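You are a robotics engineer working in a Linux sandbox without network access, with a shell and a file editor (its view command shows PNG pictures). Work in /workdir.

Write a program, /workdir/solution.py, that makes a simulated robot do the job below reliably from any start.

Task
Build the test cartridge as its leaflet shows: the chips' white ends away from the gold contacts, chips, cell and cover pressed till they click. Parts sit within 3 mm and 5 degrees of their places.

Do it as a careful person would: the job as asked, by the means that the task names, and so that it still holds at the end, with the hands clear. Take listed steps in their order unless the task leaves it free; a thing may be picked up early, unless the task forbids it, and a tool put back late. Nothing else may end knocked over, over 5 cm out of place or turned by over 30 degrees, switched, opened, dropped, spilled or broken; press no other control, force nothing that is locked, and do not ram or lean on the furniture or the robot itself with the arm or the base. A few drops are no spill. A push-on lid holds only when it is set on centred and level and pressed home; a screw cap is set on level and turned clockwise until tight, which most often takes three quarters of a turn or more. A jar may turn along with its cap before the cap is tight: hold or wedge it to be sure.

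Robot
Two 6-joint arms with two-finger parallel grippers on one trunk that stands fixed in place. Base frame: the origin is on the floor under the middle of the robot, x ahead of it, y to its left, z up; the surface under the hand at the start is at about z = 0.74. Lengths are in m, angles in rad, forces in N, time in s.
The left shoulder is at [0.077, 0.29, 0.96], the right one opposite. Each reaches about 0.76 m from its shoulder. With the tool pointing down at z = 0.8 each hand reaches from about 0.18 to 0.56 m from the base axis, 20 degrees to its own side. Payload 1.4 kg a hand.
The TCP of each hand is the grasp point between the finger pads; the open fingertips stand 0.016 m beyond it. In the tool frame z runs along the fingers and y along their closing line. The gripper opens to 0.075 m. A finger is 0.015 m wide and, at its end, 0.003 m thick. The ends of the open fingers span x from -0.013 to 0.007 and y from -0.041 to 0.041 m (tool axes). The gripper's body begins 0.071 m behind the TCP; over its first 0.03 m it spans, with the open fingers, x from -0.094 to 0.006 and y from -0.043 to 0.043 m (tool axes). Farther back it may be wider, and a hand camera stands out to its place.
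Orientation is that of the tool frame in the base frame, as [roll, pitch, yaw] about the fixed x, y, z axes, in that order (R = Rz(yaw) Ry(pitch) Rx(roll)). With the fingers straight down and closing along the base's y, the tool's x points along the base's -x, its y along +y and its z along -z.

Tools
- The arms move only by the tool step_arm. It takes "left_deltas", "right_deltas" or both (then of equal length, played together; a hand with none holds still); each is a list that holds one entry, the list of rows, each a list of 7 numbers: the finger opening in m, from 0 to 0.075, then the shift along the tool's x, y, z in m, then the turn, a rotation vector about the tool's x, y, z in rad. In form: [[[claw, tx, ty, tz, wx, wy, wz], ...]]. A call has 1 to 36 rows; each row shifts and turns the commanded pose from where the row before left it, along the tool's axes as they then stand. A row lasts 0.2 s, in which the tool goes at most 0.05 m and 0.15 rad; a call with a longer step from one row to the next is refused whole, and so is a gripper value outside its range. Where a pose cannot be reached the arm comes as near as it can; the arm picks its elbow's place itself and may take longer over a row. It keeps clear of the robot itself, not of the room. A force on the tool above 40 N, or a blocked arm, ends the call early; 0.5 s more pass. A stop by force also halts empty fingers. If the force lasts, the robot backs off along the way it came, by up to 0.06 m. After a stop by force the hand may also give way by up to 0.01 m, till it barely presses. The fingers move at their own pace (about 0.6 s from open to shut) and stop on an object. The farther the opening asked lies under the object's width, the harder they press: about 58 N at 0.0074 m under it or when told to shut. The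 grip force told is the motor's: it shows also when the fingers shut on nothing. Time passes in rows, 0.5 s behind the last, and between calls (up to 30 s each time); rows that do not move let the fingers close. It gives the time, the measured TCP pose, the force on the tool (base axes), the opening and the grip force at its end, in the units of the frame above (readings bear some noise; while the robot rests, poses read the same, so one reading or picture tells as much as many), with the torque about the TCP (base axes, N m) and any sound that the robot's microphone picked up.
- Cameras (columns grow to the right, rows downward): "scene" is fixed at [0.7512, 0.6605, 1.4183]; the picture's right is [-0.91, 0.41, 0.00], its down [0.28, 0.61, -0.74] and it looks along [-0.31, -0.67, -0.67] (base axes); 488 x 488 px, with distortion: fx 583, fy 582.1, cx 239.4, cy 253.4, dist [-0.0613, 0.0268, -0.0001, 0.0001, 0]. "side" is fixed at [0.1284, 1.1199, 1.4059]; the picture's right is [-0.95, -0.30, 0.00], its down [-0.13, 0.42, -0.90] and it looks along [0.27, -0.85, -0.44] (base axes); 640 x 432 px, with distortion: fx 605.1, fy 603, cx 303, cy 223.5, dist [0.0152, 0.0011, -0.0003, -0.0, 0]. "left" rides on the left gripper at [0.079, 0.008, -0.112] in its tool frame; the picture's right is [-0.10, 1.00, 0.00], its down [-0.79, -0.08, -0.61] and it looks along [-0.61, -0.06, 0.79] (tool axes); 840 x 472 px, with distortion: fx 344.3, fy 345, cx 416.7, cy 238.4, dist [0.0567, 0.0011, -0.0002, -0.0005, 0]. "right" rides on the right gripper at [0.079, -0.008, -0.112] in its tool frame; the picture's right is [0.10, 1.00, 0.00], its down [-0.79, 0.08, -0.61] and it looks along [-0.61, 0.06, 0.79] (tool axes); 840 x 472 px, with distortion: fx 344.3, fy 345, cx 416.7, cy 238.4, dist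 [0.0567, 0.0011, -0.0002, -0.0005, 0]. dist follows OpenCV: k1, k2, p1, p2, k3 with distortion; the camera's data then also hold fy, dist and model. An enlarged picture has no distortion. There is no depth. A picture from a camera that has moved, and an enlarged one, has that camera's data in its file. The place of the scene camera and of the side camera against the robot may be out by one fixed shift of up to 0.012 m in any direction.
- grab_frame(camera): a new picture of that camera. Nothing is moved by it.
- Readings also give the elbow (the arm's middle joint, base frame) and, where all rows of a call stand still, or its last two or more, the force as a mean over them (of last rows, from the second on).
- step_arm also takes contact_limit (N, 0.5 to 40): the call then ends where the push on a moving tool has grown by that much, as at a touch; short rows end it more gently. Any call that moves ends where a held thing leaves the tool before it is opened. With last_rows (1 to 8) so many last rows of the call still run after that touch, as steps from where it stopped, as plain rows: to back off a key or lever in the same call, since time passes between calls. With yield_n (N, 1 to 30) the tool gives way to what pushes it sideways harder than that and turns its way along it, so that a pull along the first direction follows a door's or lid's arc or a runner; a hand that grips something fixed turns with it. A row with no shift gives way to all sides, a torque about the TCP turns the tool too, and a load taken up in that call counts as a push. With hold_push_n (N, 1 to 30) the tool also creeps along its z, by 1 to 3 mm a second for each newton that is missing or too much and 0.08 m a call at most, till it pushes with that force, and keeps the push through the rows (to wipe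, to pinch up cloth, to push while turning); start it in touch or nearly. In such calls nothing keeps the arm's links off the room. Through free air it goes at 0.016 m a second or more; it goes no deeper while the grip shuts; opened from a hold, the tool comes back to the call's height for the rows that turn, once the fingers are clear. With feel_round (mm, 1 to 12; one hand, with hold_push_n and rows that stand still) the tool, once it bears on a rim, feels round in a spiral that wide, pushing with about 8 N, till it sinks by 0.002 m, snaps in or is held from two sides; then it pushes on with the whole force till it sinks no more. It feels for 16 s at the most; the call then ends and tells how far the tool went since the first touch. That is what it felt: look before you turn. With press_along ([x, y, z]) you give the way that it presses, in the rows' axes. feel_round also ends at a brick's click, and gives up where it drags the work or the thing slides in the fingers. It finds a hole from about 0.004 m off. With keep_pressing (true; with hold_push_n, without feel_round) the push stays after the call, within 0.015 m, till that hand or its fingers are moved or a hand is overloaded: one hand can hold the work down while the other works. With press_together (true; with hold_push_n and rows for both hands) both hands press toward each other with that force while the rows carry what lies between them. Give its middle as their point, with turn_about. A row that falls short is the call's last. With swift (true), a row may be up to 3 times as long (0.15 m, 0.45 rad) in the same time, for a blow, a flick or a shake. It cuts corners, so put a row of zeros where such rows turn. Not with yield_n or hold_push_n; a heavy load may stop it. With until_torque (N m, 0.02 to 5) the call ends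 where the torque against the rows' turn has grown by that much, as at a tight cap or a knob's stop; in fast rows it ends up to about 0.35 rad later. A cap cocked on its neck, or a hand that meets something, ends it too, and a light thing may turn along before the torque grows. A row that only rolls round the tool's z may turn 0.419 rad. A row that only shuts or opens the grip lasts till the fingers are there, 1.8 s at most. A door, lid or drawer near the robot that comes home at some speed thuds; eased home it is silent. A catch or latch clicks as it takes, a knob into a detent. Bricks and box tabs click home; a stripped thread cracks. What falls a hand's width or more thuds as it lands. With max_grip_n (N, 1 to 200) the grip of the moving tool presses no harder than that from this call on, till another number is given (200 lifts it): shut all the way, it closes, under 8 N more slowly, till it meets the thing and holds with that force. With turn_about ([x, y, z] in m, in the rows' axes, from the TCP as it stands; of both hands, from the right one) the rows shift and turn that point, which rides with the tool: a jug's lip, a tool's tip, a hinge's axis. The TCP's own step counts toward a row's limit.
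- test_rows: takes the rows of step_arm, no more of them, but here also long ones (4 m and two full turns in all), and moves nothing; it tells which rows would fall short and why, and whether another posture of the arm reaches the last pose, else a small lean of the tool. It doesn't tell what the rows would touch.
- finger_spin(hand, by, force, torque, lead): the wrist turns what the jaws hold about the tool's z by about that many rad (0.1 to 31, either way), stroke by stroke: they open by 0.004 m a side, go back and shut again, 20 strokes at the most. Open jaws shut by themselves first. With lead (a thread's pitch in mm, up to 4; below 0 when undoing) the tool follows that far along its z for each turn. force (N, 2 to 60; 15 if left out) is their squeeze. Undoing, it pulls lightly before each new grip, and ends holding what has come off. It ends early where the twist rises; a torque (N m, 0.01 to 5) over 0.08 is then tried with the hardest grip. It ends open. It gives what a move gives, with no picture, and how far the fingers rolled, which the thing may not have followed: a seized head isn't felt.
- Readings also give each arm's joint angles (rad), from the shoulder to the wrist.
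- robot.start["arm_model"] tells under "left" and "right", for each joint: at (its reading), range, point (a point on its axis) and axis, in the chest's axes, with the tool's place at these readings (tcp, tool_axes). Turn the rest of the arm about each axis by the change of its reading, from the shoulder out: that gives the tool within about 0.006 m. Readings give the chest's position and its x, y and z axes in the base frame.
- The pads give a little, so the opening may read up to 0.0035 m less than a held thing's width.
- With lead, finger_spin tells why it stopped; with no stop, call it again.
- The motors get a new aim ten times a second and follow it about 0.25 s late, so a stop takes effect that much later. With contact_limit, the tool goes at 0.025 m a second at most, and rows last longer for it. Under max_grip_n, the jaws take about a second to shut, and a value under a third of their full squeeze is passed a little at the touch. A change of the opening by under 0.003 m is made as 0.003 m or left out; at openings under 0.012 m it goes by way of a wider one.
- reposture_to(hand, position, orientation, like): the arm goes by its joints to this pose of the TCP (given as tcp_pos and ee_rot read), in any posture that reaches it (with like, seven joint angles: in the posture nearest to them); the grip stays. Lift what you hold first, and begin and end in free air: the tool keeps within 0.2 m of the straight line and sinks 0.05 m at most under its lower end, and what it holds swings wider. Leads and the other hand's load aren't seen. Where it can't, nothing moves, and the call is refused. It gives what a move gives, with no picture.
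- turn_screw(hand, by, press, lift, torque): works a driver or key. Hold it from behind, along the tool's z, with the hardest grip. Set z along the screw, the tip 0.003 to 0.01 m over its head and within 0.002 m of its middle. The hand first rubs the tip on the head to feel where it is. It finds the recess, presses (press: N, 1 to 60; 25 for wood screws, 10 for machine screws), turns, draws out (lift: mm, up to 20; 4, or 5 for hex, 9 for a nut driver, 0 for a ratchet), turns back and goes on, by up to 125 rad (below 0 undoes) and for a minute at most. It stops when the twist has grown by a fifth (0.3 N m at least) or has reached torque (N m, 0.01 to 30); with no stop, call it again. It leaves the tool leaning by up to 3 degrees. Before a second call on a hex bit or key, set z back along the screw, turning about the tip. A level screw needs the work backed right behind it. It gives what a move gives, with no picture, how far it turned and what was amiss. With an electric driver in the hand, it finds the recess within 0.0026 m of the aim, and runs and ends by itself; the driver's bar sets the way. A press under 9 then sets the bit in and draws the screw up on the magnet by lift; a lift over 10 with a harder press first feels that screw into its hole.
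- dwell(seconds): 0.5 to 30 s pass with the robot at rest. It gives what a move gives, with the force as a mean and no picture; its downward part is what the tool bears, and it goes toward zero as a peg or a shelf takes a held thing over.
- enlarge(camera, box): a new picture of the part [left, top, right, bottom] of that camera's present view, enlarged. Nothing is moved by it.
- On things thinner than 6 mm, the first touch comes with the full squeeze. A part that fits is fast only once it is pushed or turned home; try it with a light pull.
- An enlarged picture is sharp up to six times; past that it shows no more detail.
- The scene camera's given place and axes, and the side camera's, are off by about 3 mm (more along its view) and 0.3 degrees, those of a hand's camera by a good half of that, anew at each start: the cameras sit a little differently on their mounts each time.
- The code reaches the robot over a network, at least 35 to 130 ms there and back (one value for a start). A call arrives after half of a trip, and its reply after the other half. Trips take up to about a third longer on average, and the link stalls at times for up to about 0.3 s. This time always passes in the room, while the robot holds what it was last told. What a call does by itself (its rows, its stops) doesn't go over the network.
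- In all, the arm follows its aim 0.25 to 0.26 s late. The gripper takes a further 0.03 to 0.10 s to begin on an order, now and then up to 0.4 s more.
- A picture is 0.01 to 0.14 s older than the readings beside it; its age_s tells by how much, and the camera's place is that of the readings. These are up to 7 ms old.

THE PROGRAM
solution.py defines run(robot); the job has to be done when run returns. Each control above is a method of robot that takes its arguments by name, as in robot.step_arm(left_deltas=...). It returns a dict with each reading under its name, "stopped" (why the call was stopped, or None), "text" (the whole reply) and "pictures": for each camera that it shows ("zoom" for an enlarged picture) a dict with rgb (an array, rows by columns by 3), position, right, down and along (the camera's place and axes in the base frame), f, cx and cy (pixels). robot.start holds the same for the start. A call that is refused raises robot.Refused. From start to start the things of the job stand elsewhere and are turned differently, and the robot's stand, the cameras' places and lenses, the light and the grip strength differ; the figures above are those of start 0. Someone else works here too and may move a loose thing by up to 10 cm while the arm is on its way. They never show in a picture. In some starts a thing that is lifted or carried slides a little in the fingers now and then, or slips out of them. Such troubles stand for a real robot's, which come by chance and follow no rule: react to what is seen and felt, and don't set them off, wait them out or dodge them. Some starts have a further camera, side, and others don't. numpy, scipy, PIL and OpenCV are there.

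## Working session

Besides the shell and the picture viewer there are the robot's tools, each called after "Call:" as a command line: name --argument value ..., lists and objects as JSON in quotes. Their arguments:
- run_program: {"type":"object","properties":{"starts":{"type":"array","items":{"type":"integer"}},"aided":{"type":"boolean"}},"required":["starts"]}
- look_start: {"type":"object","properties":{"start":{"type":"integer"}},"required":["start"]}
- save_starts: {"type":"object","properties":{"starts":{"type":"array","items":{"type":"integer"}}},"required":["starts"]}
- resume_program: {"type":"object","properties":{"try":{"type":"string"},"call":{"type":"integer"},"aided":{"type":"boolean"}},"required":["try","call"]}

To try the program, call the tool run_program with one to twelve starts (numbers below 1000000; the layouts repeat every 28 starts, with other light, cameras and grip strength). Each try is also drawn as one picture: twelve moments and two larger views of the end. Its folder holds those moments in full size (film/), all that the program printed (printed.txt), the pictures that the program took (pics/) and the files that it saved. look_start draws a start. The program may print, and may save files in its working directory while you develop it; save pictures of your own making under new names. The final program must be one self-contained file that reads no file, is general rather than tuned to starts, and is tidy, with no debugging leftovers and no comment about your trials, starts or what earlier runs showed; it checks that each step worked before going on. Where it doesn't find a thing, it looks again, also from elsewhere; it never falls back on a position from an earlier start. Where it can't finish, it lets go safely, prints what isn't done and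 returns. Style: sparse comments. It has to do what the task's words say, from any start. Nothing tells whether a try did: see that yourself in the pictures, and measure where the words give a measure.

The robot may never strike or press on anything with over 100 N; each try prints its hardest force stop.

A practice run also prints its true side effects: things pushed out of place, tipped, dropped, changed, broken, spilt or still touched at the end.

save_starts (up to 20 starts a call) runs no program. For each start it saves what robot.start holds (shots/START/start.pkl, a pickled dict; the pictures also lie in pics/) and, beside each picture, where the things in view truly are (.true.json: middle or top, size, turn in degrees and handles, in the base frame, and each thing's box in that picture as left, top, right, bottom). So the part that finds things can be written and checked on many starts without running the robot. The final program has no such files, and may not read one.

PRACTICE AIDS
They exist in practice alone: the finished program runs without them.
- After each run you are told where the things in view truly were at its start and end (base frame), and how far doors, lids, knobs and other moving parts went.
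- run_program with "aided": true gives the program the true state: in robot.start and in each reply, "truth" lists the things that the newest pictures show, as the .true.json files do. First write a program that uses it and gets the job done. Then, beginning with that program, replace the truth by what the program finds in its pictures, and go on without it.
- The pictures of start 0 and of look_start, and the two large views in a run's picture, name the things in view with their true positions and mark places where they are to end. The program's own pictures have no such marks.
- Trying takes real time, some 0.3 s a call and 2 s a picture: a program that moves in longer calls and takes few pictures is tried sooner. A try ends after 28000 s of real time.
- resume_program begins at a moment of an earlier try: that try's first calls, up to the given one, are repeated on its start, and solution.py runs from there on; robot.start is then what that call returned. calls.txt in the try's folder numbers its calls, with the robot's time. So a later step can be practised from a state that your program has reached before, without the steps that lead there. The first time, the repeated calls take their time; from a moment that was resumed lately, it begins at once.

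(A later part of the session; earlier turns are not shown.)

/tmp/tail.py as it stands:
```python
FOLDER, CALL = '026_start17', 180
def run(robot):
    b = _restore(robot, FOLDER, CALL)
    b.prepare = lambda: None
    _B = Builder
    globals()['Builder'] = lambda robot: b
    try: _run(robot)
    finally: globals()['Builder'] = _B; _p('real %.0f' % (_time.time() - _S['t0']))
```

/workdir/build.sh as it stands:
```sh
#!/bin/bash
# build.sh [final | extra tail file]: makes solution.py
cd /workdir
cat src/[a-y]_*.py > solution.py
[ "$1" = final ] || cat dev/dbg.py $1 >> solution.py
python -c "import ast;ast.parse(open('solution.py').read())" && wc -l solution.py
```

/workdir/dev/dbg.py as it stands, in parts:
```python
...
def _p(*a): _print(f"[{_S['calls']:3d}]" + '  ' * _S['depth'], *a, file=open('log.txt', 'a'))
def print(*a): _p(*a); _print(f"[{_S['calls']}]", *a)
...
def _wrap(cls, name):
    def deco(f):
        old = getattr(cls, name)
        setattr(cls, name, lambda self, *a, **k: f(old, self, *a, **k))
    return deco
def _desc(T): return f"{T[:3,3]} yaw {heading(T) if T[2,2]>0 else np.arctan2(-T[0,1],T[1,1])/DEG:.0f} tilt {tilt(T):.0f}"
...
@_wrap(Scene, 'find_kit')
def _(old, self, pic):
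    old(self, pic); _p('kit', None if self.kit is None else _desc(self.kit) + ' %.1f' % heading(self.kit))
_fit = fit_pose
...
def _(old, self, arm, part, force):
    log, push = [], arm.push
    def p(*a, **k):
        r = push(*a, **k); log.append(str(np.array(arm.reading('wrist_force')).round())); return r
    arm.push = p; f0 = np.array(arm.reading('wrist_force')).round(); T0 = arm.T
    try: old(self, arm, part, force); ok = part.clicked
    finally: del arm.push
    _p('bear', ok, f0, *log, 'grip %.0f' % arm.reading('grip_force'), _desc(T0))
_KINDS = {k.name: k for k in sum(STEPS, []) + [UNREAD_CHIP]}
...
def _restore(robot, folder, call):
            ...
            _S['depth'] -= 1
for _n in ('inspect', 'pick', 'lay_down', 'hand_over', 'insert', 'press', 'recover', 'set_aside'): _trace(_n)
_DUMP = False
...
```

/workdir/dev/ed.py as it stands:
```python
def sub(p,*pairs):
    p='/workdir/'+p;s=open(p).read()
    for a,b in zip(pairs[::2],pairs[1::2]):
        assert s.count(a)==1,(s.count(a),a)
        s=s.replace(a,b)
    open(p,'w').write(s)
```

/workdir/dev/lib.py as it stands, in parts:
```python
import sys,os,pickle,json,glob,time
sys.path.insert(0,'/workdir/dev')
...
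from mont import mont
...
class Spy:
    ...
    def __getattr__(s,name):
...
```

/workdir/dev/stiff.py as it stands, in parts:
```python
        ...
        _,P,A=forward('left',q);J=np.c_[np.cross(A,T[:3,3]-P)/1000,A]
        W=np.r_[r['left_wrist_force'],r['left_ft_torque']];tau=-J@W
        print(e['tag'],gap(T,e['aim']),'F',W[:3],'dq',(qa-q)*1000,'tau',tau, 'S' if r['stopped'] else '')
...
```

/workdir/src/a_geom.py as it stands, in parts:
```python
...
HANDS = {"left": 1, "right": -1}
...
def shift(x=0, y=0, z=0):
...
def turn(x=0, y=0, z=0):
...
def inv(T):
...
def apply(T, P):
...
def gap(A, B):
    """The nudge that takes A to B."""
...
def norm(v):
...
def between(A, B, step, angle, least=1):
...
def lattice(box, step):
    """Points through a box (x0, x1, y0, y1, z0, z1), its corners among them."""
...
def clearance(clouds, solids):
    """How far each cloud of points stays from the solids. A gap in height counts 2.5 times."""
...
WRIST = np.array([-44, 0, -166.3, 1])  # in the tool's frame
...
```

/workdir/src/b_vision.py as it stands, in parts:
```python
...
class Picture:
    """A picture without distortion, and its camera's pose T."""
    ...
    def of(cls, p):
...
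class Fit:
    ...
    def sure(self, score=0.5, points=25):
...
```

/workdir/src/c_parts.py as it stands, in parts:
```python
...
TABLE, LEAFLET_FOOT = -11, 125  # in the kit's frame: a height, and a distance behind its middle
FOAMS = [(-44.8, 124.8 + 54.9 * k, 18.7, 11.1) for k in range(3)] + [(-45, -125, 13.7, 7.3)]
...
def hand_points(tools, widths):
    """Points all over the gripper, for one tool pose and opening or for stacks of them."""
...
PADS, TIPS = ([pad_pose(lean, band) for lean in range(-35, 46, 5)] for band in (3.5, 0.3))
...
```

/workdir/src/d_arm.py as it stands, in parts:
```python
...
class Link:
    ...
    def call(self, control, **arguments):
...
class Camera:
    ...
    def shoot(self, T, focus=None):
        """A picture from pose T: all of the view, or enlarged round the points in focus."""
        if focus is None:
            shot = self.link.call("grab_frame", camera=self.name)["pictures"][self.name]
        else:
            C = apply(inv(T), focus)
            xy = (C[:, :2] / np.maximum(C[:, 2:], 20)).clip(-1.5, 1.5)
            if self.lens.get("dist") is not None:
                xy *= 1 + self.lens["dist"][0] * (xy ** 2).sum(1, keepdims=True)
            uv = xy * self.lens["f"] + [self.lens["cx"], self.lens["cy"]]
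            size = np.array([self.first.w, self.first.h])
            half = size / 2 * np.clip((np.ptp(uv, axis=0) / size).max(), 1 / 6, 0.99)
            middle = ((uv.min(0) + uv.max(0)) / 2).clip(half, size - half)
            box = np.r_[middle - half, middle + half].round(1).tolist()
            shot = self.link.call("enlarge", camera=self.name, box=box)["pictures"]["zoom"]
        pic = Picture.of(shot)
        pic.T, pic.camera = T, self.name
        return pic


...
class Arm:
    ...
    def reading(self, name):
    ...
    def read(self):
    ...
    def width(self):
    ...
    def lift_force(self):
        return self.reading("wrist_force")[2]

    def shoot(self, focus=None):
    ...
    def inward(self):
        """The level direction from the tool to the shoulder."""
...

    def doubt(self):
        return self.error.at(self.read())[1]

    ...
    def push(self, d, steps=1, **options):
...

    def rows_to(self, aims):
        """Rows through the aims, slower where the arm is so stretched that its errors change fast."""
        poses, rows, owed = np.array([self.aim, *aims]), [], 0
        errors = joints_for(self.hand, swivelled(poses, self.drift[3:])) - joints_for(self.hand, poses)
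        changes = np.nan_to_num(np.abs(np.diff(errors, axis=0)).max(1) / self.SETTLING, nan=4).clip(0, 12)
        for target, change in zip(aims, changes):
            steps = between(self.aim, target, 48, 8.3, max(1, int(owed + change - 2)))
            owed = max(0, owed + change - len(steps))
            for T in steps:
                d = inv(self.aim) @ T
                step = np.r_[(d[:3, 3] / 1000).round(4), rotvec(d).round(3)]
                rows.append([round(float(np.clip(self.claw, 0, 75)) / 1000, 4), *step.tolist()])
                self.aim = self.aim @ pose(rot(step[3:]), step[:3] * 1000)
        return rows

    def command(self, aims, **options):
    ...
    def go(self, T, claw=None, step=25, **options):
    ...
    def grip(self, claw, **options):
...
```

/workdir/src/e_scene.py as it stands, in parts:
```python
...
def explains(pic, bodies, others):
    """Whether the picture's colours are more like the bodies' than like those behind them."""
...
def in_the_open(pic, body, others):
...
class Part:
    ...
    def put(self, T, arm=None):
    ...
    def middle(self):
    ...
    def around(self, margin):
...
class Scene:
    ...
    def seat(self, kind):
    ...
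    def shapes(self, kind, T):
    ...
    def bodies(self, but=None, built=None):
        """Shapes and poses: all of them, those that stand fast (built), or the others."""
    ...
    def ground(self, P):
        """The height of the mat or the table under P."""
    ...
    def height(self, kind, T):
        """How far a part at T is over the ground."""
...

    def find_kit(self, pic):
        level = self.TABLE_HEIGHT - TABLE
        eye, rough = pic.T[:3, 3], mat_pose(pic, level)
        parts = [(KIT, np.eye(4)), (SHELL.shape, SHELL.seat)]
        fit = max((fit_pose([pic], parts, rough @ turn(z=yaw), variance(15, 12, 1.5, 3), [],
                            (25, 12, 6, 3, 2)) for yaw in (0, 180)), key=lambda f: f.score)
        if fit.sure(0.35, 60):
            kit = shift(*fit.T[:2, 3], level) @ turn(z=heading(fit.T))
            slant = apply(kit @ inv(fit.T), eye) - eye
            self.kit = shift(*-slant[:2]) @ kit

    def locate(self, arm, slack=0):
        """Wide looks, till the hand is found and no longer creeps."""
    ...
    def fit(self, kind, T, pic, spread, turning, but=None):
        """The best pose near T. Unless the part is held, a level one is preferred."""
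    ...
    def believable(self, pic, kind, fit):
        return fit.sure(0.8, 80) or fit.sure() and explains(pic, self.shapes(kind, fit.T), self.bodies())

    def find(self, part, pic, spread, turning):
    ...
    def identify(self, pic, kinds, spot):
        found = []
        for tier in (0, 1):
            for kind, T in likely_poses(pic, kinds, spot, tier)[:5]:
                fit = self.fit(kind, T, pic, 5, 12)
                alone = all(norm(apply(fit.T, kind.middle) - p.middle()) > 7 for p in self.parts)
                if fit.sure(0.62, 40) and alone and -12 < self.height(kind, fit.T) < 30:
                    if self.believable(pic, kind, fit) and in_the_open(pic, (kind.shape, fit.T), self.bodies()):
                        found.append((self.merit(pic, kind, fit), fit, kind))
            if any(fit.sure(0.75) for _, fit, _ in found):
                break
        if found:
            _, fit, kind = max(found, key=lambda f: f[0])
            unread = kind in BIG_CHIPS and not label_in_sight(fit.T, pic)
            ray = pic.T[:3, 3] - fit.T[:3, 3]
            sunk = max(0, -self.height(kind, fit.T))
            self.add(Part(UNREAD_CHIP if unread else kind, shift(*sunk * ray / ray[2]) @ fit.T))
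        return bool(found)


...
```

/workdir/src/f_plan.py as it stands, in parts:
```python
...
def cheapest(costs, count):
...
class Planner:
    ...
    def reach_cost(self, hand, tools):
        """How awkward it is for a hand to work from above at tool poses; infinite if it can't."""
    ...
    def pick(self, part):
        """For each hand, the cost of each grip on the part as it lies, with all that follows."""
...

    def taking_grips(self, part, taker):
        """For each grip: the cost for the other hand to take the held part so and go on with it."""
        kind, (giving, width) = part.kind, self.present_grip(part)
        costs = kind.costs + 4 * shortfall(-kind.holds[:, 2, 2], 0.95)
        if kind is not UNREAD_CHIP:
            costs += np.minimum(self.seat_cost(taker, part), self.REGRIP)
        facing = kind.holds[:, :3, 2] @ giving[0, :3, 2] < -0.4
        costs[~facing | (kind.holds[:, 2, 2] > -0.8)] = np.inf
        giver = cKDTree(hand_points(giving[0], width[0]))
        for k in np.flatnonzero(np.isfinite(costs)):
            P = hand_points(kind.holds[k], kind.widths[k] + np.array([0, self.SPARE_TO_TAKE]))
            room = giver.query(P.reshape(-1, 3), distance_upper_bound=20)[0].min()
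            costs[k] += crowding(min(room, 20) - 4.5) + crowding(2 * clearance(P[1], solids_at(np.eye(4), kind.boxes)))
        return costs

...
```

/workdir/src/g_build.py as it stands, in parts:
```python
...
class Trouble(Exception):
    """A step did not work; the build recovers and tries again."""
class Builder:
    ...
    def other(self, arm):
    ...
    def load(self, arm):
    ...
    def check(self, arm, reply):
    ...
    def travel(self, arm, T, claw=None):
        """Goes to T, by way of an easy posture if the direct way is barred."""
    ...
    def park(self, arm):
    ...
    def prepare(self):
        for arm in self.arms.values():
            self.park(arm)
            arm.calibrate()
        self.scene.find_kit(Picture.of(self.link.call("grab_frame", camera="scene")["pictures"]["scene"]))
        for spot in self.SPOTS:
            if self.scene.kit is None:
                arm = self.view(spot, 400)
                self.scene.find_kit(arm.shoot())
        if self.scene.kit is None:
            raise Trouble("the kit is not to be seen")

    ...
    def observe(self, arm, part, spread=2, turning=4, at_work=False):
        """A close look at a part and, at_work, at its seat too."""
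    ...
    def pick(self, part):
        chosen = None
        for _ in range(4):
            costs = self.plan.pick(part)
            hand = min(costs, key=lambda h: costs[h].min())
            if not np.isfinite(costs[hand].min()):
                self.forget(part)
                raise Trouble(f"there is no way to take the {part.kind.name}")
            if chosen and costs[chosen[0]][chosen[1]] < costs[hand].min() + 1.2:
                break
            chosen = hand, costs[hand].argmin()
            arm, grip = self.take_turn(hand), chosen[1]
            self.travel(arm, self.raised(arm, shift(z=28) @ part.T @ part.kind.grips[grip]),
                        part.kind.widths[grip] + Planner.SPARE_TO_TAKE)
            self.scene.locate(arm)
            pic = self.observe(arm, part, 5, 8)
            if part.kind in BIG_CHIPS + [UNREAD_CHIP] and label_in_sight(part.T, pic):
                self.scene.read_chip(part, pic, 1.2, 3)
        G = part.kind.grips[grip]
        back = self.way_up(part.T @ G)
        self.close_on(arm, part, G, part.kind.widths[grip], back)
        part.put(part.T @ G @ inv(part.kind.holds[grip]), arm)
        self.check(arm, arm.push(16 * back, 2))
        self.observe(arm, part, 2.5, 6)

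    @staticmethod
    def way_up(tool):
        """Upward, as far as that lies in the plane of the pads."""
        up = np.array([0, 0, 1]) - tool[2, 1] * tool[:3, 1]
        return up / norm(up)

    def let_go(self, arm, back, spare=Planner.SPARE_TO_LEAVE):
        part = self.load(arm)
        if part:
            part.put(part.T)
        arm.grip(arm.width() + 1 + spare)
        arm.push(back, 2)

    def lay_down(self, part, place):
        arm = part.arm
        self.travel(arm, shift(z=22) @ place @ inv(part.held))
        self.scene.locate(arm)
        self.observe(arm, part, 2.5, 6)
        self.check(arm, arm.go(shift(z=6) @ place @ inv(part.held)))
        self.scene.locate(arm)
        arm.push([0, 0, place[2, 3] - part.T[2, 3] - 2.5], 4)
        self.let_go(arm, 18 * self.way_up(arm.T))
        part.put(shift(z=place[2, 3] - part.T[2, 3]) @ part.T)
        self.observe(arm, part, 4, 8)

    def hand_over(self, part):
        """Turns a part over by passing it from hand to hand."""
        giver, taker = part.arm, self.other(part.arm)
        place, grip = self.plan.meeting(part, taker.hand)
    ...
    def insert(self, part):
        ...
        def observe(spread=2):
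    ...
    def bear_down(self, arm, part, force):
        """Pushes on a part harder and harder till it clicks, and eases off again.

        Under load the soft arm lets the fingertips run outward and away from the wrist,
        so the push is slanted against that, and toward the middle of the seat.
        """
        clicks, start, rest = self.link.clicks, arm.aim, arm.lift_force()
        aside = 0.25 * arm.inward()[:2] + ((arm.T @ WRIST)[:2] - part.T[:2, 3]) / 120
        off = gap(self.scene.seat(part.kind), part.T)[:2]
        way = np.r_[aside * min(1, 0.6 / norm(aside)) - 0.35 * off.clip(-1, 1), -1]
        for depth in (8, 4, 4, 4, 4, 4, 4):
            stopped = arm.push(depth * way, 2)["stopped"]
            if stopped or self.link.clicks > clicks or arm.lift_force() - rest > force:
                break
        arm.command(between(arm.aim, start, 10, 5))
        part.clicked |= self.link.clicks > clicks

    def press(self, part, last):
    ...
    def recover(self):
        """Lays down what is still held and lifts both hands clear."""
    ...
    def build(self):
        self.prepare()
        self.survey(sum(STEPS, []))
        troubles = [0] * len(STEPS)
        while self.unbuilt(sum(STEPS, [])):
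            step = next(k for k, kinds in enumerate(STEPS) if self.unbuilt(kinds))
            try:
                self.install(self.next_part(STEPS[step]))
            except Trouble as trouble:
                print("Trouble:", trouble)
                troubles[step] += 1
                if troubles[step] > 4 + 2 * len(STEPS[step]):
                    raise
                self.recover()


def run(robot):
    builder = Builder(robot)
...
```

```bash
cd /workdir; python - <<'E'
import json,glob
for s in range(40):
    T={}
    for f in glob.glob(f'shots/{s}/**/*.true.json',recursive=True):
        d=json.load(open(f))
        for t in (d if isinstance(d,list) else d.get('things',d.get('truth',[]))):
            T[t['name']]=t
    c=T['coin cell']['centre']; kx,ky=c[0]+.045,c[1]+.195
    print(s, f"kit {kx:.3f} {ky:.3f}", *[f"| {n[:3]} {1000*(T[n]['centre'][0]-kx):.0f} {1000*(T[n]['centre'][1]-ky):.0f} {1000*T[n]['centre'][2]:.0f} y{T[n]['yaw']:.0f} t{T[n]['tilt']}" for n in ('program chip','picture chip','memory chip','cartridge cover') if n in T])
E
```

```text
0 kit 0.525 0.020 | pro -17 314 745 y136 t0 | pic -127 -82 745 y-159 t180 | mem -124 153 745 y10 t180 | car 66 -175 761 y-45 t0
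1 kit 0.525 0.020 | pro -129 -106 745 y-179 t180 | pic -110 55 752 y-104 t157 | mem 39 267 756 y-80 t0 | car 65 -212 761 y-130 t0
2 kit 0.525 -0.030 | pro -142 214 745 y171 t180 | pic -94 -27 756 y38 t0 | mem -83 33 756 y148 t0 | car 73 -19 761 y79 t0
3 kit 0.525 0.070 | pro -90 139 756 y-86 t0 | pic -128 -55 745 y151 t180 | mem 2 304 745 y-35 t180 | car 73 -15 761 y-96 t0
4 kit 0.525 0.020 | pro 43 269 756 y103 t0 | pic -89 102 756 y-99 t0 | mem -90 184 756 y-121 t0 | car 76 -155 761 y76 t0
5 kit 0.475 0.020 | pro -9 307 745 y-58 t180 | pic -97 164 756 y146 t0 | mem -87 235 756 y18 t0 | car 48 -185 761 y-90 t0
6 kit 0.525 0.020 | pro -22 293 745 y-101 t0 | pic -118 -141 745 y-19 t0 | mem -88 68 756 y-33 t0 | car 54 -212 761 y-134 t0
7 kit 0.525 0.070 | pro -123 5 745 y-158 t180 | pic -45 125 763 y-90 t0 | mem -18 296 750 y-179 t20 | car 41 -220 761 y55 t0
8 kit 0.525 0.020 | pro -121 171 745 y84 t0 | pic -91 245 756 y46 t0 | mem -125 -86 745 y28 t180 | car 60 -146 761 y-29 t0
9 kit 0.525 -0.080 | pro 42 304 745 y156 t0 | pic 130 218 745 y0 t180 | mem -91 85 756 y121 t0 | car 51 -202 761 y-80 t0
10 kit 0.525 0.020 | pro -8 178 756 y44 t0 | pic -138 75 745 y2 t180 | mem -96 197 756 y-158 t0 | car 48 -185 761 y-90 t0
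11 kit 0.525 0.070 | pro -86 37 756 y-124 t0 | pic 24 314 745 y159 t0 | mem -77 244 756 y-27 t0 | car 57 -215 761 y32 t0
12 kit 0.525 0.070 | pro 30 289 752 y150 t26 | pic -125 -71 745 y-3 t180 | mem -12 152 756 y49 t0 | car 48 -185 761 y-90 t0
13 kit 0.525 0.070 | pro -88 35 756 y-39 t0 | pic -136 118 745 y-42 t180 | mem -97 -84 756 y-26 t0 | car 66 -141 761 y134 t0
14 kit 0.525 0.020 | pro -119 62 749 y-55 t117 | pic -92 12 756 y94 t0 | mem -73 109 764 y93 t0 | car 48 -185 761 y-90 t0
15 kit 0.525 0.020 | pro -87 136 756 y0 t0 | pic -119 -151 745 y-10 t0 | mem 125 295 745 y-132 t180 | car 38 -168 761 y61 t0
16 kit 0.475 0.020 | pro -131 147 745 y6 t180 | pic 13 277 756 y117 t0 | mem -133 231 745 y-21 t180 | car 82 -1 761 y80 t0
17 kit 0.525 0.120 | pro 127 237 745 y-14 t180 | pic -81 194 759 y60 t12 | mem 71 323 745 y-129 t180 | car 78 -108 761 y-106 t0
18 kit 0.525 -0.030 | pro -116 189 745 y165 t0 | pic -129 -123 745 y-25 t180 | mem 19 311 745 y-102 t180 | car 75 36 761 y96 t0
19 kit 0.475 0.020 | pro -94 26 756 y-30 t0 | pic -15 166 764 y93 t0 | mem -90 220 756 y25 t0 | car 60 -194 761 y149 t0
20 kit 0.525 -0.080 | pro -81 121 756 y-164 t0 | pic 10 91 756 y106 t0 | mem -89 223 756 y-34 t0 | car 38 -143 761 y-74 t0
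21 kit 0.475 0.020 | pro -130 156 745 y153 t180 | pic -25 160 756 y-80 t0 | mem -81 56 756 y103 t0 | car 48 -185 761 y-90 t0
22 kit 0.525 0.070 | pro 4 309 745 y-86 t180 | pic -87 5 756 y-73 t0 | mem 127 209 745 y131 t180 | car 68 -197 761 y-113 t0
23 kit 0.525 -0.080 | pro -127 4 745 y-161 t180 | pic -98 160 756 y105 t0 | mem -85 -85 756 y121 t0 | car 53 -211 761 y93 t0
24 kit 0.525 -0.080 | pro -85 22 756 y-61 t0 | pic -129 232 745 y-150 t180 | mem -108 -36 752 y-81 t26 | car 75 -96 761 y-97 t0
25 kit 0.525 0.020 | pro -88 203 756 y115 t0 | pic -25 276 756 y-136 t0 | mem -88 -12 756 y153 t0 | car 56 -127 761 y169 t0
26 kit 0.475 0.020 | pro -89 70 756 y-151 t0 | pic 134 262 745 y46 t180 | mem -10 95 756 y77 t0 | car 50 -129 761 y-21 t0
27 kit 0.525 0.020 | pro -105 48 754 y-118 t30 | pic -86 -78 756 y140 t0 | mem -75 130 756 y-170 t0 | car 62 -201 761 y96 t0
28 kit 0.525 0.020 | pro -17 314 745 y136 t0 | pic -127 -82 745 y-159 t180 | mem -124 153 745 y10 t180 | car 66 -175 761 y-45 t0
29 kit 0.525 0.020 | pro -129 -106 745 y-179 t180 | pic -110 55 752 y-104 t157 | mem 39 267 756 y-80 t0 | car 65 -212 761 y-130 t0
30 kit 0.525 -0.030 | pro -142 214 745 y171 t180 | pic -94 -27 756 y39 t0 | mem -83 33 756 y148 t0 | car 73 -19 761 y79 t0
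31 kit 0.525 0.070 | pro -90 139 756 y-86 t0 | pic -128 -55 745 y151 t180 | mem 2 304 745 y-35 t180 | car 73 -15 761 y-96 t0
32 kit 0.525 0.020 | pro 43 269 756 y103 t0 | pic -89 102 756 y-99 t0 | mem -90 184 756 y-121 t0 | car 76 -155 761 y76 t0
33 kit 0.475 0.020 | pro -9 307 745 y-58 t180 | pic -97 164 756 y146 t0 | mem -87 235 756 y18 t0 | car 48 -185 761 y-90 t0
34 kit 0.525 0.020 | pro -22 293 745 y-101 t0 | pic -118 -141 745 y-19 t0 | mem -88 68 756 y-33 t0 | car 54 -212 761 y-134 t0
35 kit 0.525 0.070 | pro -123 5 745 y-158 t180 | pic -45 125 763 y-90 t0 | mem -19 296 750 y-179 t20 | car 41 -220 761 y55 t0
36 kit 0.525 0.020 | pro -121 171 745 y84 t0 | pic -91 245 756 y46 t0 | mem -125 -86 745 y28 t180 | car 60 -146 761 y-29 t0
37 kit 0.525 -0.080 | pro 42 304 745 y156 t0 | pic 130 218 745 y0 t180 | mem -91 85 756 y121 t0 | car 51 -202 761 y-80 t0
38 kit 0.525 0.020 | pro -8 178 756 y44 t0 | pic -138 75 745 y2 t180 | mem -96 197 756 y-158 t0 | car 48 -185 761 y-90 t0
39 kit 0.525 0.070 | pro -86 37 756 y-124 t0 | pic 24 314 745 y159 t0 | mem -77 244 756 y-27 t0 | car 57 -215 761 y32 t0
```

```bash
cd /workdir; cat res.sh; cat dev/ed.py; ls dev; sed -n 1,60p dev/off.py
```

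```text
#!/bin/bash
# res.sh folder call: builds a solution that goes on from a saved state
cd /workdir; (echo "FOLDER, CALL = '$1', $2"; cat dev/t_res.py) > /tmp/tail.py; ./build.sh /tmp/tail.py
def sub(p,*pairs):
    p='/workdir/'+p;s=open(p).read()
    for a,b in zip(pairs[::2],pairs[1::2]):
        assert s.count(a)==1,(s.count(a),a)
        s=s.replace(a,b)
    open(p,'w').write(s)
__pycache__
back.py
base.py
cal_lib.py
calib0.py
calib1.py
calib2.py
calib3.py
dbg.py
ed.py
exp.py
fing0.py
fing1.py
finger.pkl
lib.py
mont.py
off.py
ortho.py
plantest.py
prof.py
pshapes.py
reach.py
refits.py
small.py
stiff.py
t_press.py
t_res.py
t_stiff.py
t_stop.py
tab.py
tail_cal.py
tail_probe.py
views.pkl
views1.pkl
views2.pkl
views3.pkl
"offline: a Builder restored from a saved state"
from lib import *
exec(open('/workdir/dev/dbg.py').read().split('_DUMP = False')[0].split('@_wrap(Link')[0])
src=open('/workdir/dev/dbg.py').read()
exec(src[src.index('_KINDS ='):src.index('def _trace')])
def desc(G):
    lean=np.arcsin(np.clip(G[2,0],-1,1))/DEG
    return 'yaw%4d lean%4d'%(np.arctan2(-G[0,1],G[1,1])/DEG,-lean)
def restore(folder,call): return _restore(None,folder,call)
np.set_printoptions(precision=2,suppress=True,linewidth=170)
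def load(path):
    d=pickle.load(open(path,'rb'));p=Picture.__new__(Picture);p.__dict__.update(d['pic']);d['pic']=p
    if p.rgb.ndim<3: p.rgb=cv2.imdecode(p.rgb,1)[:,:,::-1].copy()
    return d
def scene_of(d):
    st=d['state'];S=Scene.__new__(Scene);S.kit=st['kit'];S.fastened=[_KINDS[n] for n in st.get('fastened',[])];S.doubtful=[];S.lost={};S.parts=[];S.arms={}
    for h,(T,w) in st['arms'].items():
        a=Arm.__new__(Arm);a.hand=h;a.T=T;a.width=lambda w=w:w;S.arms[h]=a
    for n,T,b,h in st['parts']:
        p=Part(_KINDS[n],T);p.built=b;p.put(T,h and S.arms[h]);S.parts.append(p)
    part=min([p for p in S.parts if p.kind.name==d['name']] or [Part(_KINDS[d['name']],d['T'])],key=lambda p:norm(gap(p.T,d['T']))) if 'name' in d else None
    return S,part
def others_of(st,but=None):
    B=[(KIT,st['kit'])]+[(_KINDS[n].shape,T) for n,T,b,h in st['parts'] if n!=but]
    for T,w in st['arms'].values(): B+=finger_bodies(T,w)+[(PALM,T)]
    return B
def refit(d,shape=None,T=None,spread=2,turning=4):
    k=_KINDS[d['name']];m=shift(*k.middle);T=d['T'] if T is None else T
    f=fit_pose([d['pic']],[(shape or k.shape,inv(m))],T@m,variance(spread,spread,turning,turning),others_of(d['state'],d['name']),[r for r in (12,6,3) if r<=2.5*spread]+[1.5,.8,.5]);f.T=f.T@inv(m);return f
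__all__=[k for k in list(globals()) if not k.startswith('__')]
```

```bash
cd /workdir; cat dev/t_res.py; python - <<'E'
import sys; sys.path.insert(0,'dev')
from ed import sub
sub('src/e_scene.py','''    def find_kit(self, pic):''','''    def wedged(self, part):
        """Whether the part sticks in a foam block otherwise than through the block's slots."""
        x0, x1, y0, y1 = part.kind.bounds[:4] + [1.5, -1.5, 0.3, -0.3]
        T = inv(self.kit) @ part.T
        P = apply(T, lattice((x0, x1, y0, y1, 2, 2), 2))
        return any(((np.abs(P - [x, y, 7]) < [a, b, 4.5]).all(1)).any() and norm(T[:2, 3] - [x, y]) > 3
                   for x, y, a, b in FOAMS)

    def find_kit(self, pic):''')
sub('src/f_plan.py','''    def taking_grips(self''','''    def hold_down(self, part, hand):
        """A pose in which that hand's shut fingertips bear on the mat, near the held part."""
        kit, holder = self.scene.kit, part.arm
        tools = np.array([kit @ shift(x, y) @ turn(z=yaw) @ tip for x in range(-90, 91, 15)
                          for y in range(-255, 256, 15) for yaw in range(-90, 91, 30) for tip in TIPS[7::2]])
        way = tools[:, :3, 3] - part.middle()
        tools = tools[(HANDS[hand] * way[:, 1] > 50) & (np.linalg.norm(way, axis=1) < 220)]
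        costs = np.linalg.norm(tools[:, :3, 3] - part.middle(), axis=1) / 30 + self.reach_cost(hand, tools)
        costs += (np.linalg.norm(tools[:, :2] @ WRIST - tools[:, :2, 3], axis=1) / 50) ** 2
        busy, solids = cKDTree(hand_points(holder.T, holder.width())), self.scene.solids()
        for k in cheapest(costs, None):
            P = hand_points(tools[k], 0)
            if busy.query(P)[0].min() > 55 and clearance(P + [0, 0, 8], solids[:1] + solids[2:]) > 8:
                return tools[k]

    def taking_grips(self''')
E
cat > /tmp/tail.py <<'E'
def run(robot):
    b = _restore(robot, '034_start14', 95); sc = b.scene
    part = sc.part(_KINDS['memory chip']); _p('wedged', sc.wedged(part))
    class Stop(Exception): pass
    old = Builder.close_on
    def co(self, arm, part, G, width, back):
        old(self, arm, part, G, width, back); part.put(part.T, arm); raise Stop
    Builder.close_on = co
    try: b.pick(part)
    except Stop: pass
    arm = part.arm; o = b.other(arm)
    tool = b.plan.hold_down(part, o.hand); _p('hold', _desc(tool), _desc(arm.T))
    b.travel(o, shift(z=25) @ tool, 0); sc.locate(o); o.go(shift(z=5) @ tool); 
    f0 = o.lift_force(); _p('f0', f0)
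    for k in range(10):
        o.push([0, 0, -5], 2); _p('press', np.array(o.reading('wrist_force')), gap(tool, o.T))
        if o.lift_force() - f0 > 24: break
    arm.grip(0, max_grip_n=200); _p('grip', arm.reading('grip_force'), arm.width(), np.array(arm.reading('wrist_force')))
    T0 = arm.read()
    for k in range(12):
        r = arm.push([0, 0, 4], 2); _p('pull', np.array(arm.reading('wrist_force')), np.array(arm.reading('ft_torque'))*10, gap(T0, arm.read()), arm.width(), 'other', np.array(o.reading('wrist_force')), gap(tool, o.T)[:3])
        pic = arm.shoot(part.around(30)); cv2.imwrite(f'p{k:02d}.jpg', pic.rgb[:, :, ::-1])
        if r['stopped'] or gap(T0, arm.read())[2] > 18: break
    b.link.call('grab_frame', camera='scene')
E
./build.sh /tmp/tail.py
```

```text
def run(robot):
    b = _restore(robot, FOLDER, CALL)
    b.prepare = lambda: None
    _B = Builder
    globals()['Builder'] = lambda robot: b
    try: _run(robot)
    finally: globals()['Builder'] = _B; _p('real %.0f' % (_time.time() - _S['t0']))
2193 solution.py
```

Call:
resume_program --try "034_start14" --call 95

```text
start 14: the program ran to its end; ended at 141 s after 36 calls; force stops 0; side effects: tc kit is still touched; tc memory is still touched; picture: runs/035_start14/film.png
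truly, at the start (base frame, m): cartridge board middle [0.573, 0.205, 0.767], turned -90.0 degrees; program chip middle [0.406, 0.082, 0.749], turned -55.0 degrees; picture chip middle [0.433, 0.032, 0.756], turned 94.0 degrees; memory chip middle [0.452, 0.129, 0.764], turned 93.0 degrees; logic chip middle [0.48, -0.105, 0.763], turned -90.0 degrees; coin cell middle [0.48, -0.175, 0.763], turned -90.0 degrees; cartridge cover middle [0.573, -0.165, 0.761], turned -90.0 degrees
truly, at the end (base frame, m): cartridge board middle [0.502, 0.023, 0.762], turned -88.0 degrees; program chip middle [0.397, 0.082, 0.748], turned -50.0 degrees; picture chip middle [0.505, 0.045, 0.765], turned -88.0 degrees; memory chip middle [0.451, 0.128, 0.787], turned 93.0 degrees; logic chip middle [0.475, -0.103, 0.763], turned -88.0 degrees; coin cell middle [0.478, -0.173, 0.763], turned -88.0 degrees; cartridge cover middle [0.57, -0.161, 0.761], turned -88.0 degrees; cartridge bottom shell middle [0.502, 0.022, 0.757], turned -88.0 degrees; cartridge kit board middle [0.517, 0.023, 0.751], turned -88.0 degrees; cartridge leaflet middle [0.753, 0.06, 0.873], turned -91.0 degrees
```

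```bash
cd /workdir; cut -c1-220 runs/035_start14/log.txt; rm -f view/a.png; python mont.py view/a.png 4 400 runs/035_start14/p0*.jpg
```

```text
[ 95] wedged True
[ 95] PICK memory chip [467.4 130.1 758.1] yaw -177 tilt 1 t=107 real=125
[ 98]   close left w 15.8 [463.1 129.4 777.7] yaw 3 tilt 156
[100]   home 1  [-0.8  0.7  1.7 -0.4  0.2  0. ] look 0.87
[105]   gripped 14.8 [ 0.  -0.1 -1.5 -0.3  0.4  0. ]
[105] hold [466.9 -23.7 767.3] yaw 0 tilt 170 [462.4 128.5 775.8] yaw 2 tilt 156
[107] look right wide [15.9 -2.5 -2.1 -1.7 -0.1  1.1] 0.77 1438
[110] f0 -0.4
[111] press [-1.3 -0.5  1.2] [-0.9 -0.8  1.5 -0.1 -0.   0.2]
[112] press [-2.2 -1.1  7.1] [-1.  -1.2 -0.6 -0.2  0.   0.2]
[113] press [ 1.6  1.  13.9] [-1.6 -0.9 -1.7 -0.2  0.   0.3]
[114] press [ 1.  -0.2 19. ] [-2.1 -0.9 -2.7 -0.3  0.3  0.3]
[115] press [-0.7 -1.9 25.4] [-2.  -1.4 -3.7 -0.3  0.4  0.3]
[116] grip 51.4 14.4 [ 2.6 -0.8  0.3]
[117] pull [ 2.8 -1.7 -5.1] [-0.3 -0.4  0.2] [ 0.  -0.1  1.2 -0.  -0.1 -0. ] 14.4 other [-1.1 -1.3 25.5] [-2.  -1.4 -3.7]
[119] pull [  4.5  -1.7 -17.4] [-2.   0.4 -0.4] [ 0.  -1.5  2.4 -0.1 -0.1 -0.1] 14.4 other [-1.5 -1.9 27.9] [-2.  -1.4 -3.7]
[121] pull [  7.9  -3.1 -17.6] [-1.6  1.  -0.5] [-0.1 -1.4  4.2 -0.5  0.1 -0.1] 14.4 other [-0.6 -2.8 25.4] [-2.  -1.4 -3.7]
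[123] pull [  0.7   0.3 -19.9] [-3.6  0.2 -1.5] [-2.5 -1.9  5.9 -0.5  0.7  0. ] 14.4 other [-1.5 -0.9 27.7] [-2.  -1.4 -3.7]
[125] pull [  5.4  -1.9 -21. ] [-3.3  1.  -0.4] [-7.1 -1.7  7.4 -0.2  1.7  0. ] 14.4 other [-2.  -2.4 24.6] [-2.  -1.4 -3.7]
[127] pull [  1.6  -0.5 -21.7] [-3.1  2.1 -0.1] [-10.6  -0.2   9.3  -0.2   2.7  -0.1] 14.4 other [-2.4 -2.3 24.5] [-2.  -1.4 -3.7]
[129] pull [ 2.9 -1.4 -1.7] [-0.5  0.6  0.2] [-1.6 -1.7 25.2 -0.2  0.3  0.1] 14.4 other [-2.2 -2.7 25.1] [-2.  -1.4 -3.7]
```

View /workdir/view/a.png

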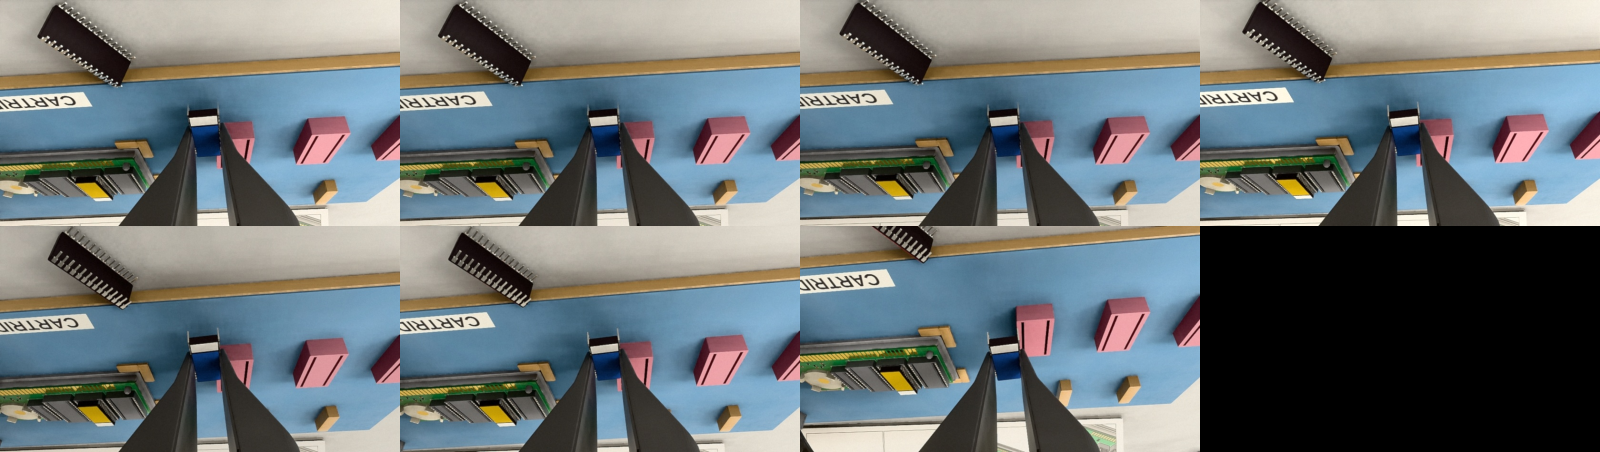

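```bash
cd /workdir; cat > /tmp/tail.py <<'E'
def run(robot):
    b = _restore(robot, '034_start14', 95); sc = b.scene
    part = sc.part(_KINDS['memory chip']); _p('wedged', sc.wedged(part))
    class Stop(Exception): pass
    old = Builder.close_on
    def co(self, arm, part, G, width, back):
        old(self, arm, part, G, width, back); part.put(part.T, arm); raise Stop
    Builder.close_on = co
    try: b.pick(part)
    except Stop: pass
    arm = part.arm
    arm.grip(0, max_grip_n=200); _p('grip', arm.reading('grip_force'), arm.width(), np.array(arm.reading('wrist_force')))
    T0 = arm.read(); rel = inv(arm.T) @ part.T
    J = rel @ shift(-12, -7.6, 2.5)
    _p('jam', (inv(sc.kit) @ arm.T @ J)[:3, 3])
    for k in range(8):
        base = shift(z=2.5 if k < 3 else 1) @ arm.aim
        aims = [base @ J @ turn(y=a) @ inv(J) for a in (4, 8, 4, 0, -4, -8, -4, 0)]
        r = arm.command(aims); _p('rock', np.array(arm.reading('wrist_force')), np.array(arm.reading('ft_torque'))*10, gap(T0, arm.read()), arm.width())
        pic = arm.shoot(part.around(30)); cv2.imwrite(f'p{k:02d}.jpg', pic.rgb[:, :, ::-1])
        if r['stopped'] or gap(T0, arm.read())[2] > 18: break
    b.link.call('grab_frame', camera='scene')
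E
./build.sh /tmp/tail.py
```

```text
2191 solution.py
```

Call:
resume_program --try "034_start14" --call 95

```text
start 14: the program ran to its end; ended at 137 s after 26 calls; force stops 0; side effects: tc memory is still touched; picture: runs/036_start14/film.png
truly, at the start (base frame, m): cartridge board middle [0.573, 0.205, 0.767], turned -90.0 degrees; program chip middle [0.406, 0.082, 0.749], turned -55.0 degrees; picture chip middle [0.433, 0.032, 0.756], turned 94.0 degrees; memory chip middle [0.452, 0.129, 0.764], turned 93.0 degrees; logic chip middle [0.48, -0.105, 0.763], turned -90.0 degrees; coin cell middle [0.48, -0.175, 0.763], turned -90.0 degrees; cartridge cover middle [0.573, -0.165, 0.761], turned -90.0 degrees
truly, at the end (base frame, m): cartridge board middle [0.505, 0.018, 0.762], turned -89.0 degrees; program chip middle [0.4, 0.077, 0.745], turned -52.0 degrees; picture chip middle [0.509, 0.04, 0.765], turned -89.0 degrees; memory chip middle [0.445, 0.126, 0.767], turned 92.0 degrees; logic chip middle [0.477, -0.107, 0.763], turned -89.0 degrees; coin cell middle [0.479, -0.177, 0.763], turned -89.0 degrees; cartridge cover middle [0.571, -0.166, 0.761], turned -89.0 degrees; cartridge bottom shell middle [0.505, 0.018, 0.757], turned -89.0 degrees; cartridge kit board middle [0.52, 0.019, 0.751], turned -89.0 degrees; cartridge leaflet middle [0.753, 0.06, 0.873], turned -91.0 degrees
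```

```bash
cd /workdir; cut -c1-220 runs/036_start14/log.txt; rm -f view/a.png; python mont.py view/a.png 4 400 runs/036_start14/p0*.jpg
```

```text
[ 95] wedged True
[ 95] PICK memory chip [467.4 130.1 758.1] yaw -177 tilt 1 t=107 real=1
[ 98]   close left w 15.8 [463.  129.4 777.7] yaw 3 tilt 156
[100]   home 1  [-0.8  0.7  1.9 -0.4 -0.  -0.1] look 0.87
[103]   gripped 14.8 [-0.3  0.3  0.9 -0.5  0.  -0.1]
[104] grip 51.3 14.4 [-0.5  0.7  0.3]
[104] jam [-61.4 115.2   9.8]
[105] rock [ 3.2 -1.6 -5.6] [-1.4  0.4  0.2] [ 0.  -0.5  0.9 -0.3  0.2 -0.2] 14.4
[107] rock [ 4.1 -1.6 -0.3] [-0.3  1.  -0.2] [-1.8 -1.3  1.2 -0.1  1.1 -0.2] 14.4
[109] rock [ 5.1 -2.2 -5.2] [-0.8  0.8  0.2] [-2.9 -1.5  2.3 -0.4  1.  -0.3] 14.4
[111] rock [ 4.  -2.2 -2.7] [-0.1  0.9 -0.9] [-3.5 -1.9  2.4 -0.3  1.3  0. ] 14.4
[113] rock [ 4.9 -2.4 -4.3] [-0.8  1.   0.2] [-4.  -1.5  3.6 -0.6  1.6 -0.2] 14.4
[115] rock [ 5.1 -2.4 -6. ] [-1.4  1.4 -0.1] [-4.4 -2.1  4.4 -0.6  1.6 -0.2] 14.4
[117] rock [ 5.7 -3.  -8. ] [-1.3  1.   0. ] [-5.5 -2.1  6.  -0.7  1.4 -0.2] 14.4
[119] rock [ 5.6 -2.7 -8.7] [-1.   1.1  0. ] [-5.4 -2.   5.7 -0.5  1.9 -0.2] 14.4
```

View /workdir/view/a.png

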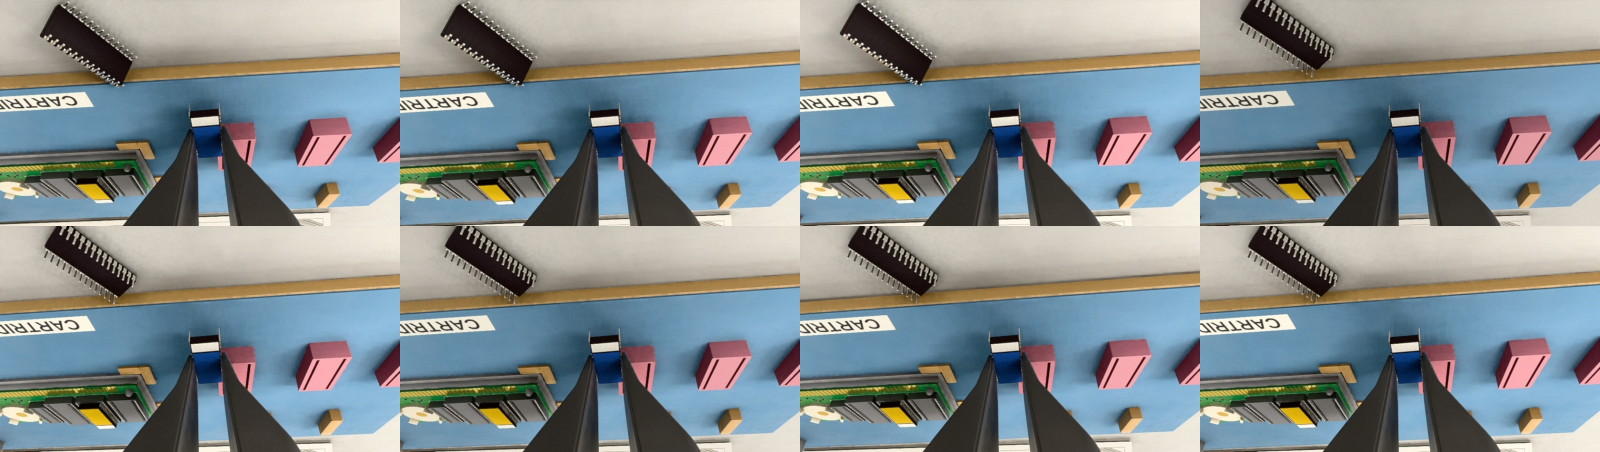

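```bash
cd /workdir; python - <<'E'
import sys; sys.path.insert(0,'dev')
from ed import sub
sub('src/d_arm.py','''    def doubt(self):''','''    def downward(self, spot):
        """The way to command for a push straight down on a spot.

        Under load the soft arm lets the fingertips run outward and away from the wrist.
        """
        aside = 0.25 * self.inward()[:2] + ((self.T @ WRIST)[:2] - spot[:2]) / 120
        return np.r_[aside * min(1, 0.6 / norm(aside)), -1]

    def doubt(self):''')
sub('src/f_plan.py','''(np.linalg.norm(way, axis=1) < 220)]''','''(np.linalg.norm(way, axis=1) < 320)]''',
 '''busy.query(P)[0].min() > 55''','''busy.query(P)[0].min() > 42''')
sub('src/e_scene.py','''    def find_kit(self, pic):
        level = self.TABLE_HEIGHT - TABLE
''','''    def follow_kit(self):
        """In case the kit was pushed: finds it anew, and moves what lies on it along."""
        before = self.kit
        riders = [p for p in self.parts if not p.arm and self.ground(p.middle()) == before[2, 3]]
        self.find_kit()
        moved = gap(before, self.kit)
        if norm(moved[:3]) + 4 * abs(moved[5]) < 4 or abs(moved[5]) > 90:
            self.kit = before
        for part in riders:
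            part.put(self.kit @ inv(before) @ part.T)

    def find_kit(self, pic=None):
        pic = pic or Picture.of(self.link.call("grab_frame", camera="scene")["pictures"]["scene"])
        level = self.TABLE_HEIGHT - TABLE
''','''        return fit.sure(0.8, 80) or fit.sure() and explains(pic, self.shapes(kind, fit.T), self.bodies())
''','''        if not fit.sure() or not -12 < self.height(kind, fit.T) < 30:
            return False
        return fit.sure(0.8, 80) or explains(pic, self.shapes(kind, fit.T), self.bodies())
''','''                if fit.sure(0.62, 40) and alone and -12 < self.height(kind, fit.T) < 30:
                    if self.believable(pic, kind, fit) and in_the_open(pic, (kind.shape, fit.T), self.bodies()):
''','''                if fit.sure(0.62, 40) and alone and self.believable(pic, kind, fit):
                    if in_the_open(pic, (kind.shape, fit.T), self.bodies()):
''')
sub('src/g_build.py','''        self.scene.find_kit(Picture.of(self.link.call("grab_frame", camera="scene")["pictures"]["scene"]))
''','''        self.scene.find_kit()
''','''        part.put(part.T @ G @ inv(part.kind.holds[grip]), arm)
        self.check(arm, arm.push(16 * back, 2))
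        self.observe(arm, part, 2.5, 6)
''','''        part.put(part.T @ G @ inv(part.kind.holds[grip]), arm)
        if self.scene.wedged(part):
            self.pull_free(part)
        else:
            self.check(arm, arm.push(16 * back, 2))
        self.observe(arm, part, 2.5, 6)

    def pull_free(self, part):
        """Pulls a wedged part straight out while the other hand holds the kit down."""
        arm, holder, free = part.arm, self.other(part.arm), False
        tool = self.plan.hold_down(part, holder.hand)
        if tool is not None:
            self.travel(holder, shift(z=25) @ tool, 0)
            self.scene.locate(holder)
            holder.go(shift(z=3) @ tool)
            holder.bear(holder.downward(tool[:3, 3]), 27, [6] + [3] * 12)
            arm.grip(0, max_grip_n=self.FIRM_GRIP)
            start, rest = arm.aim, arm.lift_force()
            for k in range(12):
                stopped = arm.push(-4 * arm.downward(part.middle()), 2)["stopped"]
                free = not stopped and k > 3 and rest - arm.lift_force() < 9
                if stopped or free:
                    break
            if not free:
                arm.command(between(arm.aim, start, 10, 5))
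            holder.go(shift(z=25) @ tool, step=10)
            self.park(holder)
        if not free:
            self.let_go(arm, 16 * self.way_up(arm.T))
            raise Trouble(f"the {part.kind.name} sticks in the foam")
        self.scene.follow_kit()
''','''        """Pushes on a part harder and harder till it clicks, and eases off again.

        Under load the soft arm lets the fingertips run outward and away from the wrist,
        so the push is slanted against that, and toward the middle of the seat.
        """
        clicks, start, rest = self.link.clicks, arm.aim, arm.lift_force()
        aside = 0.25 * arm.inward()[:2] + ((arm.T @ WRIST)[:2] - part.T[:2, 3]) / 120
        off = gap(self.scene.seat(part.kind), part.T)[:2]
        way = np.r_[aside * min(1, 0.6 / norm(aside)) - 0.35 * off.clip(-1, 1), -1]
        for depth in (8, 4, 4, 4, 4, 4, 4):
            stopped = arm.push(depth * way, 2)["stopped"]
            if stopped or self.link.clicks > clicks or arm.lift_force() - rest > force:
                break
        arm.command(between(arm.aim, start, 10, 5))
        part.clicked |= self.link.clicks > clicks
''','''        """Pushes a part down and toward the middle of its seat, and eases off again."""
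        start, off = arm.aim, gap(self.scene.seat(part.kind), part.T)[:2]
        way = arm.downward(part.middle()) - 0.35 * np.r_[off.clip(-1, 1), 0]
        clicks = self.link.clicks
        arm.bear(way, force, [8] + [4] * 6)
        arm.command(between(arm.aim, start, 10, 5))
        part.clicked |= self.link.clicks > clicks
''','''                self.recover()

''','''                self.recover()
                self.scene.follow_kit()

''')
sub('src/d_arm.py','''    def rows_to(self, aims):''','''    def bear(self, way, force, steps):
        """Pushes harder step by step, till the force is reached or something clicks."""
        clicks, rest = self.link.clicks, self.lift_force()
        for step in steps:
            stopped = self.push(step * way, 2)["stopped"]
            if stopped or self.link.clicks > clicks or self.lift_force() - rest > force:
                break

    def rows_to(self, aims):''')
sub('dev/dbg.py','''def _(old, self, pic):
    old(self, pic); _p('kit\'''','''def _(old, self, pic=None):
    old(self, pic); _p('kit\'''',"""('inspect', 'pick',""","""('inspect', 'pull_free', 'pick',""",'''_KINDS =''','''@_wrap(Builder, 'pull_free')
def _(old, self, part):
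    arms = self.arms.values()
    for a in arms:
        def p(*x, a=a, push=a.push, **k):
            r = push(*x, **k); _p(a.hand, np.array(a.reading('wrist_force')).round(), a.read()[:3, 3]); return r
        a.push = p
    try: old(self, part)
    finally:
        for a in arms: del a.push
_KINDS =''')
E
./res.sh 034_start14 95
```

```text
2238 solution.py
```

Call:
resume_program --try "034_start14" --call 95

```text
start 14: the program ran to its end; ended at 476 s after 235 calls; force stops 0; side effects: none; picture: runs/037_start14/film.png
truly, at the start (base frame, m): cartridge board middle [0.573, 0.205, 0.767], turned -90.0 degrees; program chip middle [0.406, 0.082, 0.749], turned -55.0 degrees; picture chip middle [0.433, 0.032, 0.756], turned 94.0 degrees; memory chip middle [0.452, 0.129, 0.764], turned 93.0 degrees; logic chip middle [0.48, -0.105, 0.763], turned -90.0 degrees; coin cell middle [0.48, -0.175, 0.763], turned -90.0 degrees; cartridge cover middle [0.573, -0.165, 0.761], turned -90.0 degrees
truly, at the end (base frame, m): cartridge board middle [0.51, 0.02, 0.762], turned -90.0 degrees; program chip middle [0.406, 0.081, 0.749], turned -55.0 degrees; picture chip middle [0.515, 0.042, 0.765], turned -90.0 degrees; memory chip middle [0.515, 0.019, 0.766], turned -90.0 degrees; logic chip middle [0.48, -0.105, 0.763], turned -90.0 degrees; coin cell middle [0.48, -0.175, 0.763], turned -90.0 degrees; cartridge cover middle [0.573, -0.165, 0.761], turned -90.0 degrees
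[172] Trouble: there is no way to take the big chip
[178] Trouble: there is no way to take the big chip
[184] Trouble: there is no way to take the big chip
[190] Trouble: there is no way to take the big chip
[226] Trouble: the place for the program chip is not to be seen
[239] Trouble: the board is not where it was
[284] Trouble: there is no way to take the big chip
[300] Trouble: there is no way to take the big chip
[307] Trouble: there is no way to take the big chip
[314] Trouble: there is no way to take the big chip
[321] Trouble: there is no way to take the big chip
[328] Trouble: there is no way to take the big chip
[328] Giving up: there is no way to take the big chip
[330] Not fitted: program chip, logic chip, coin cell, cover
```

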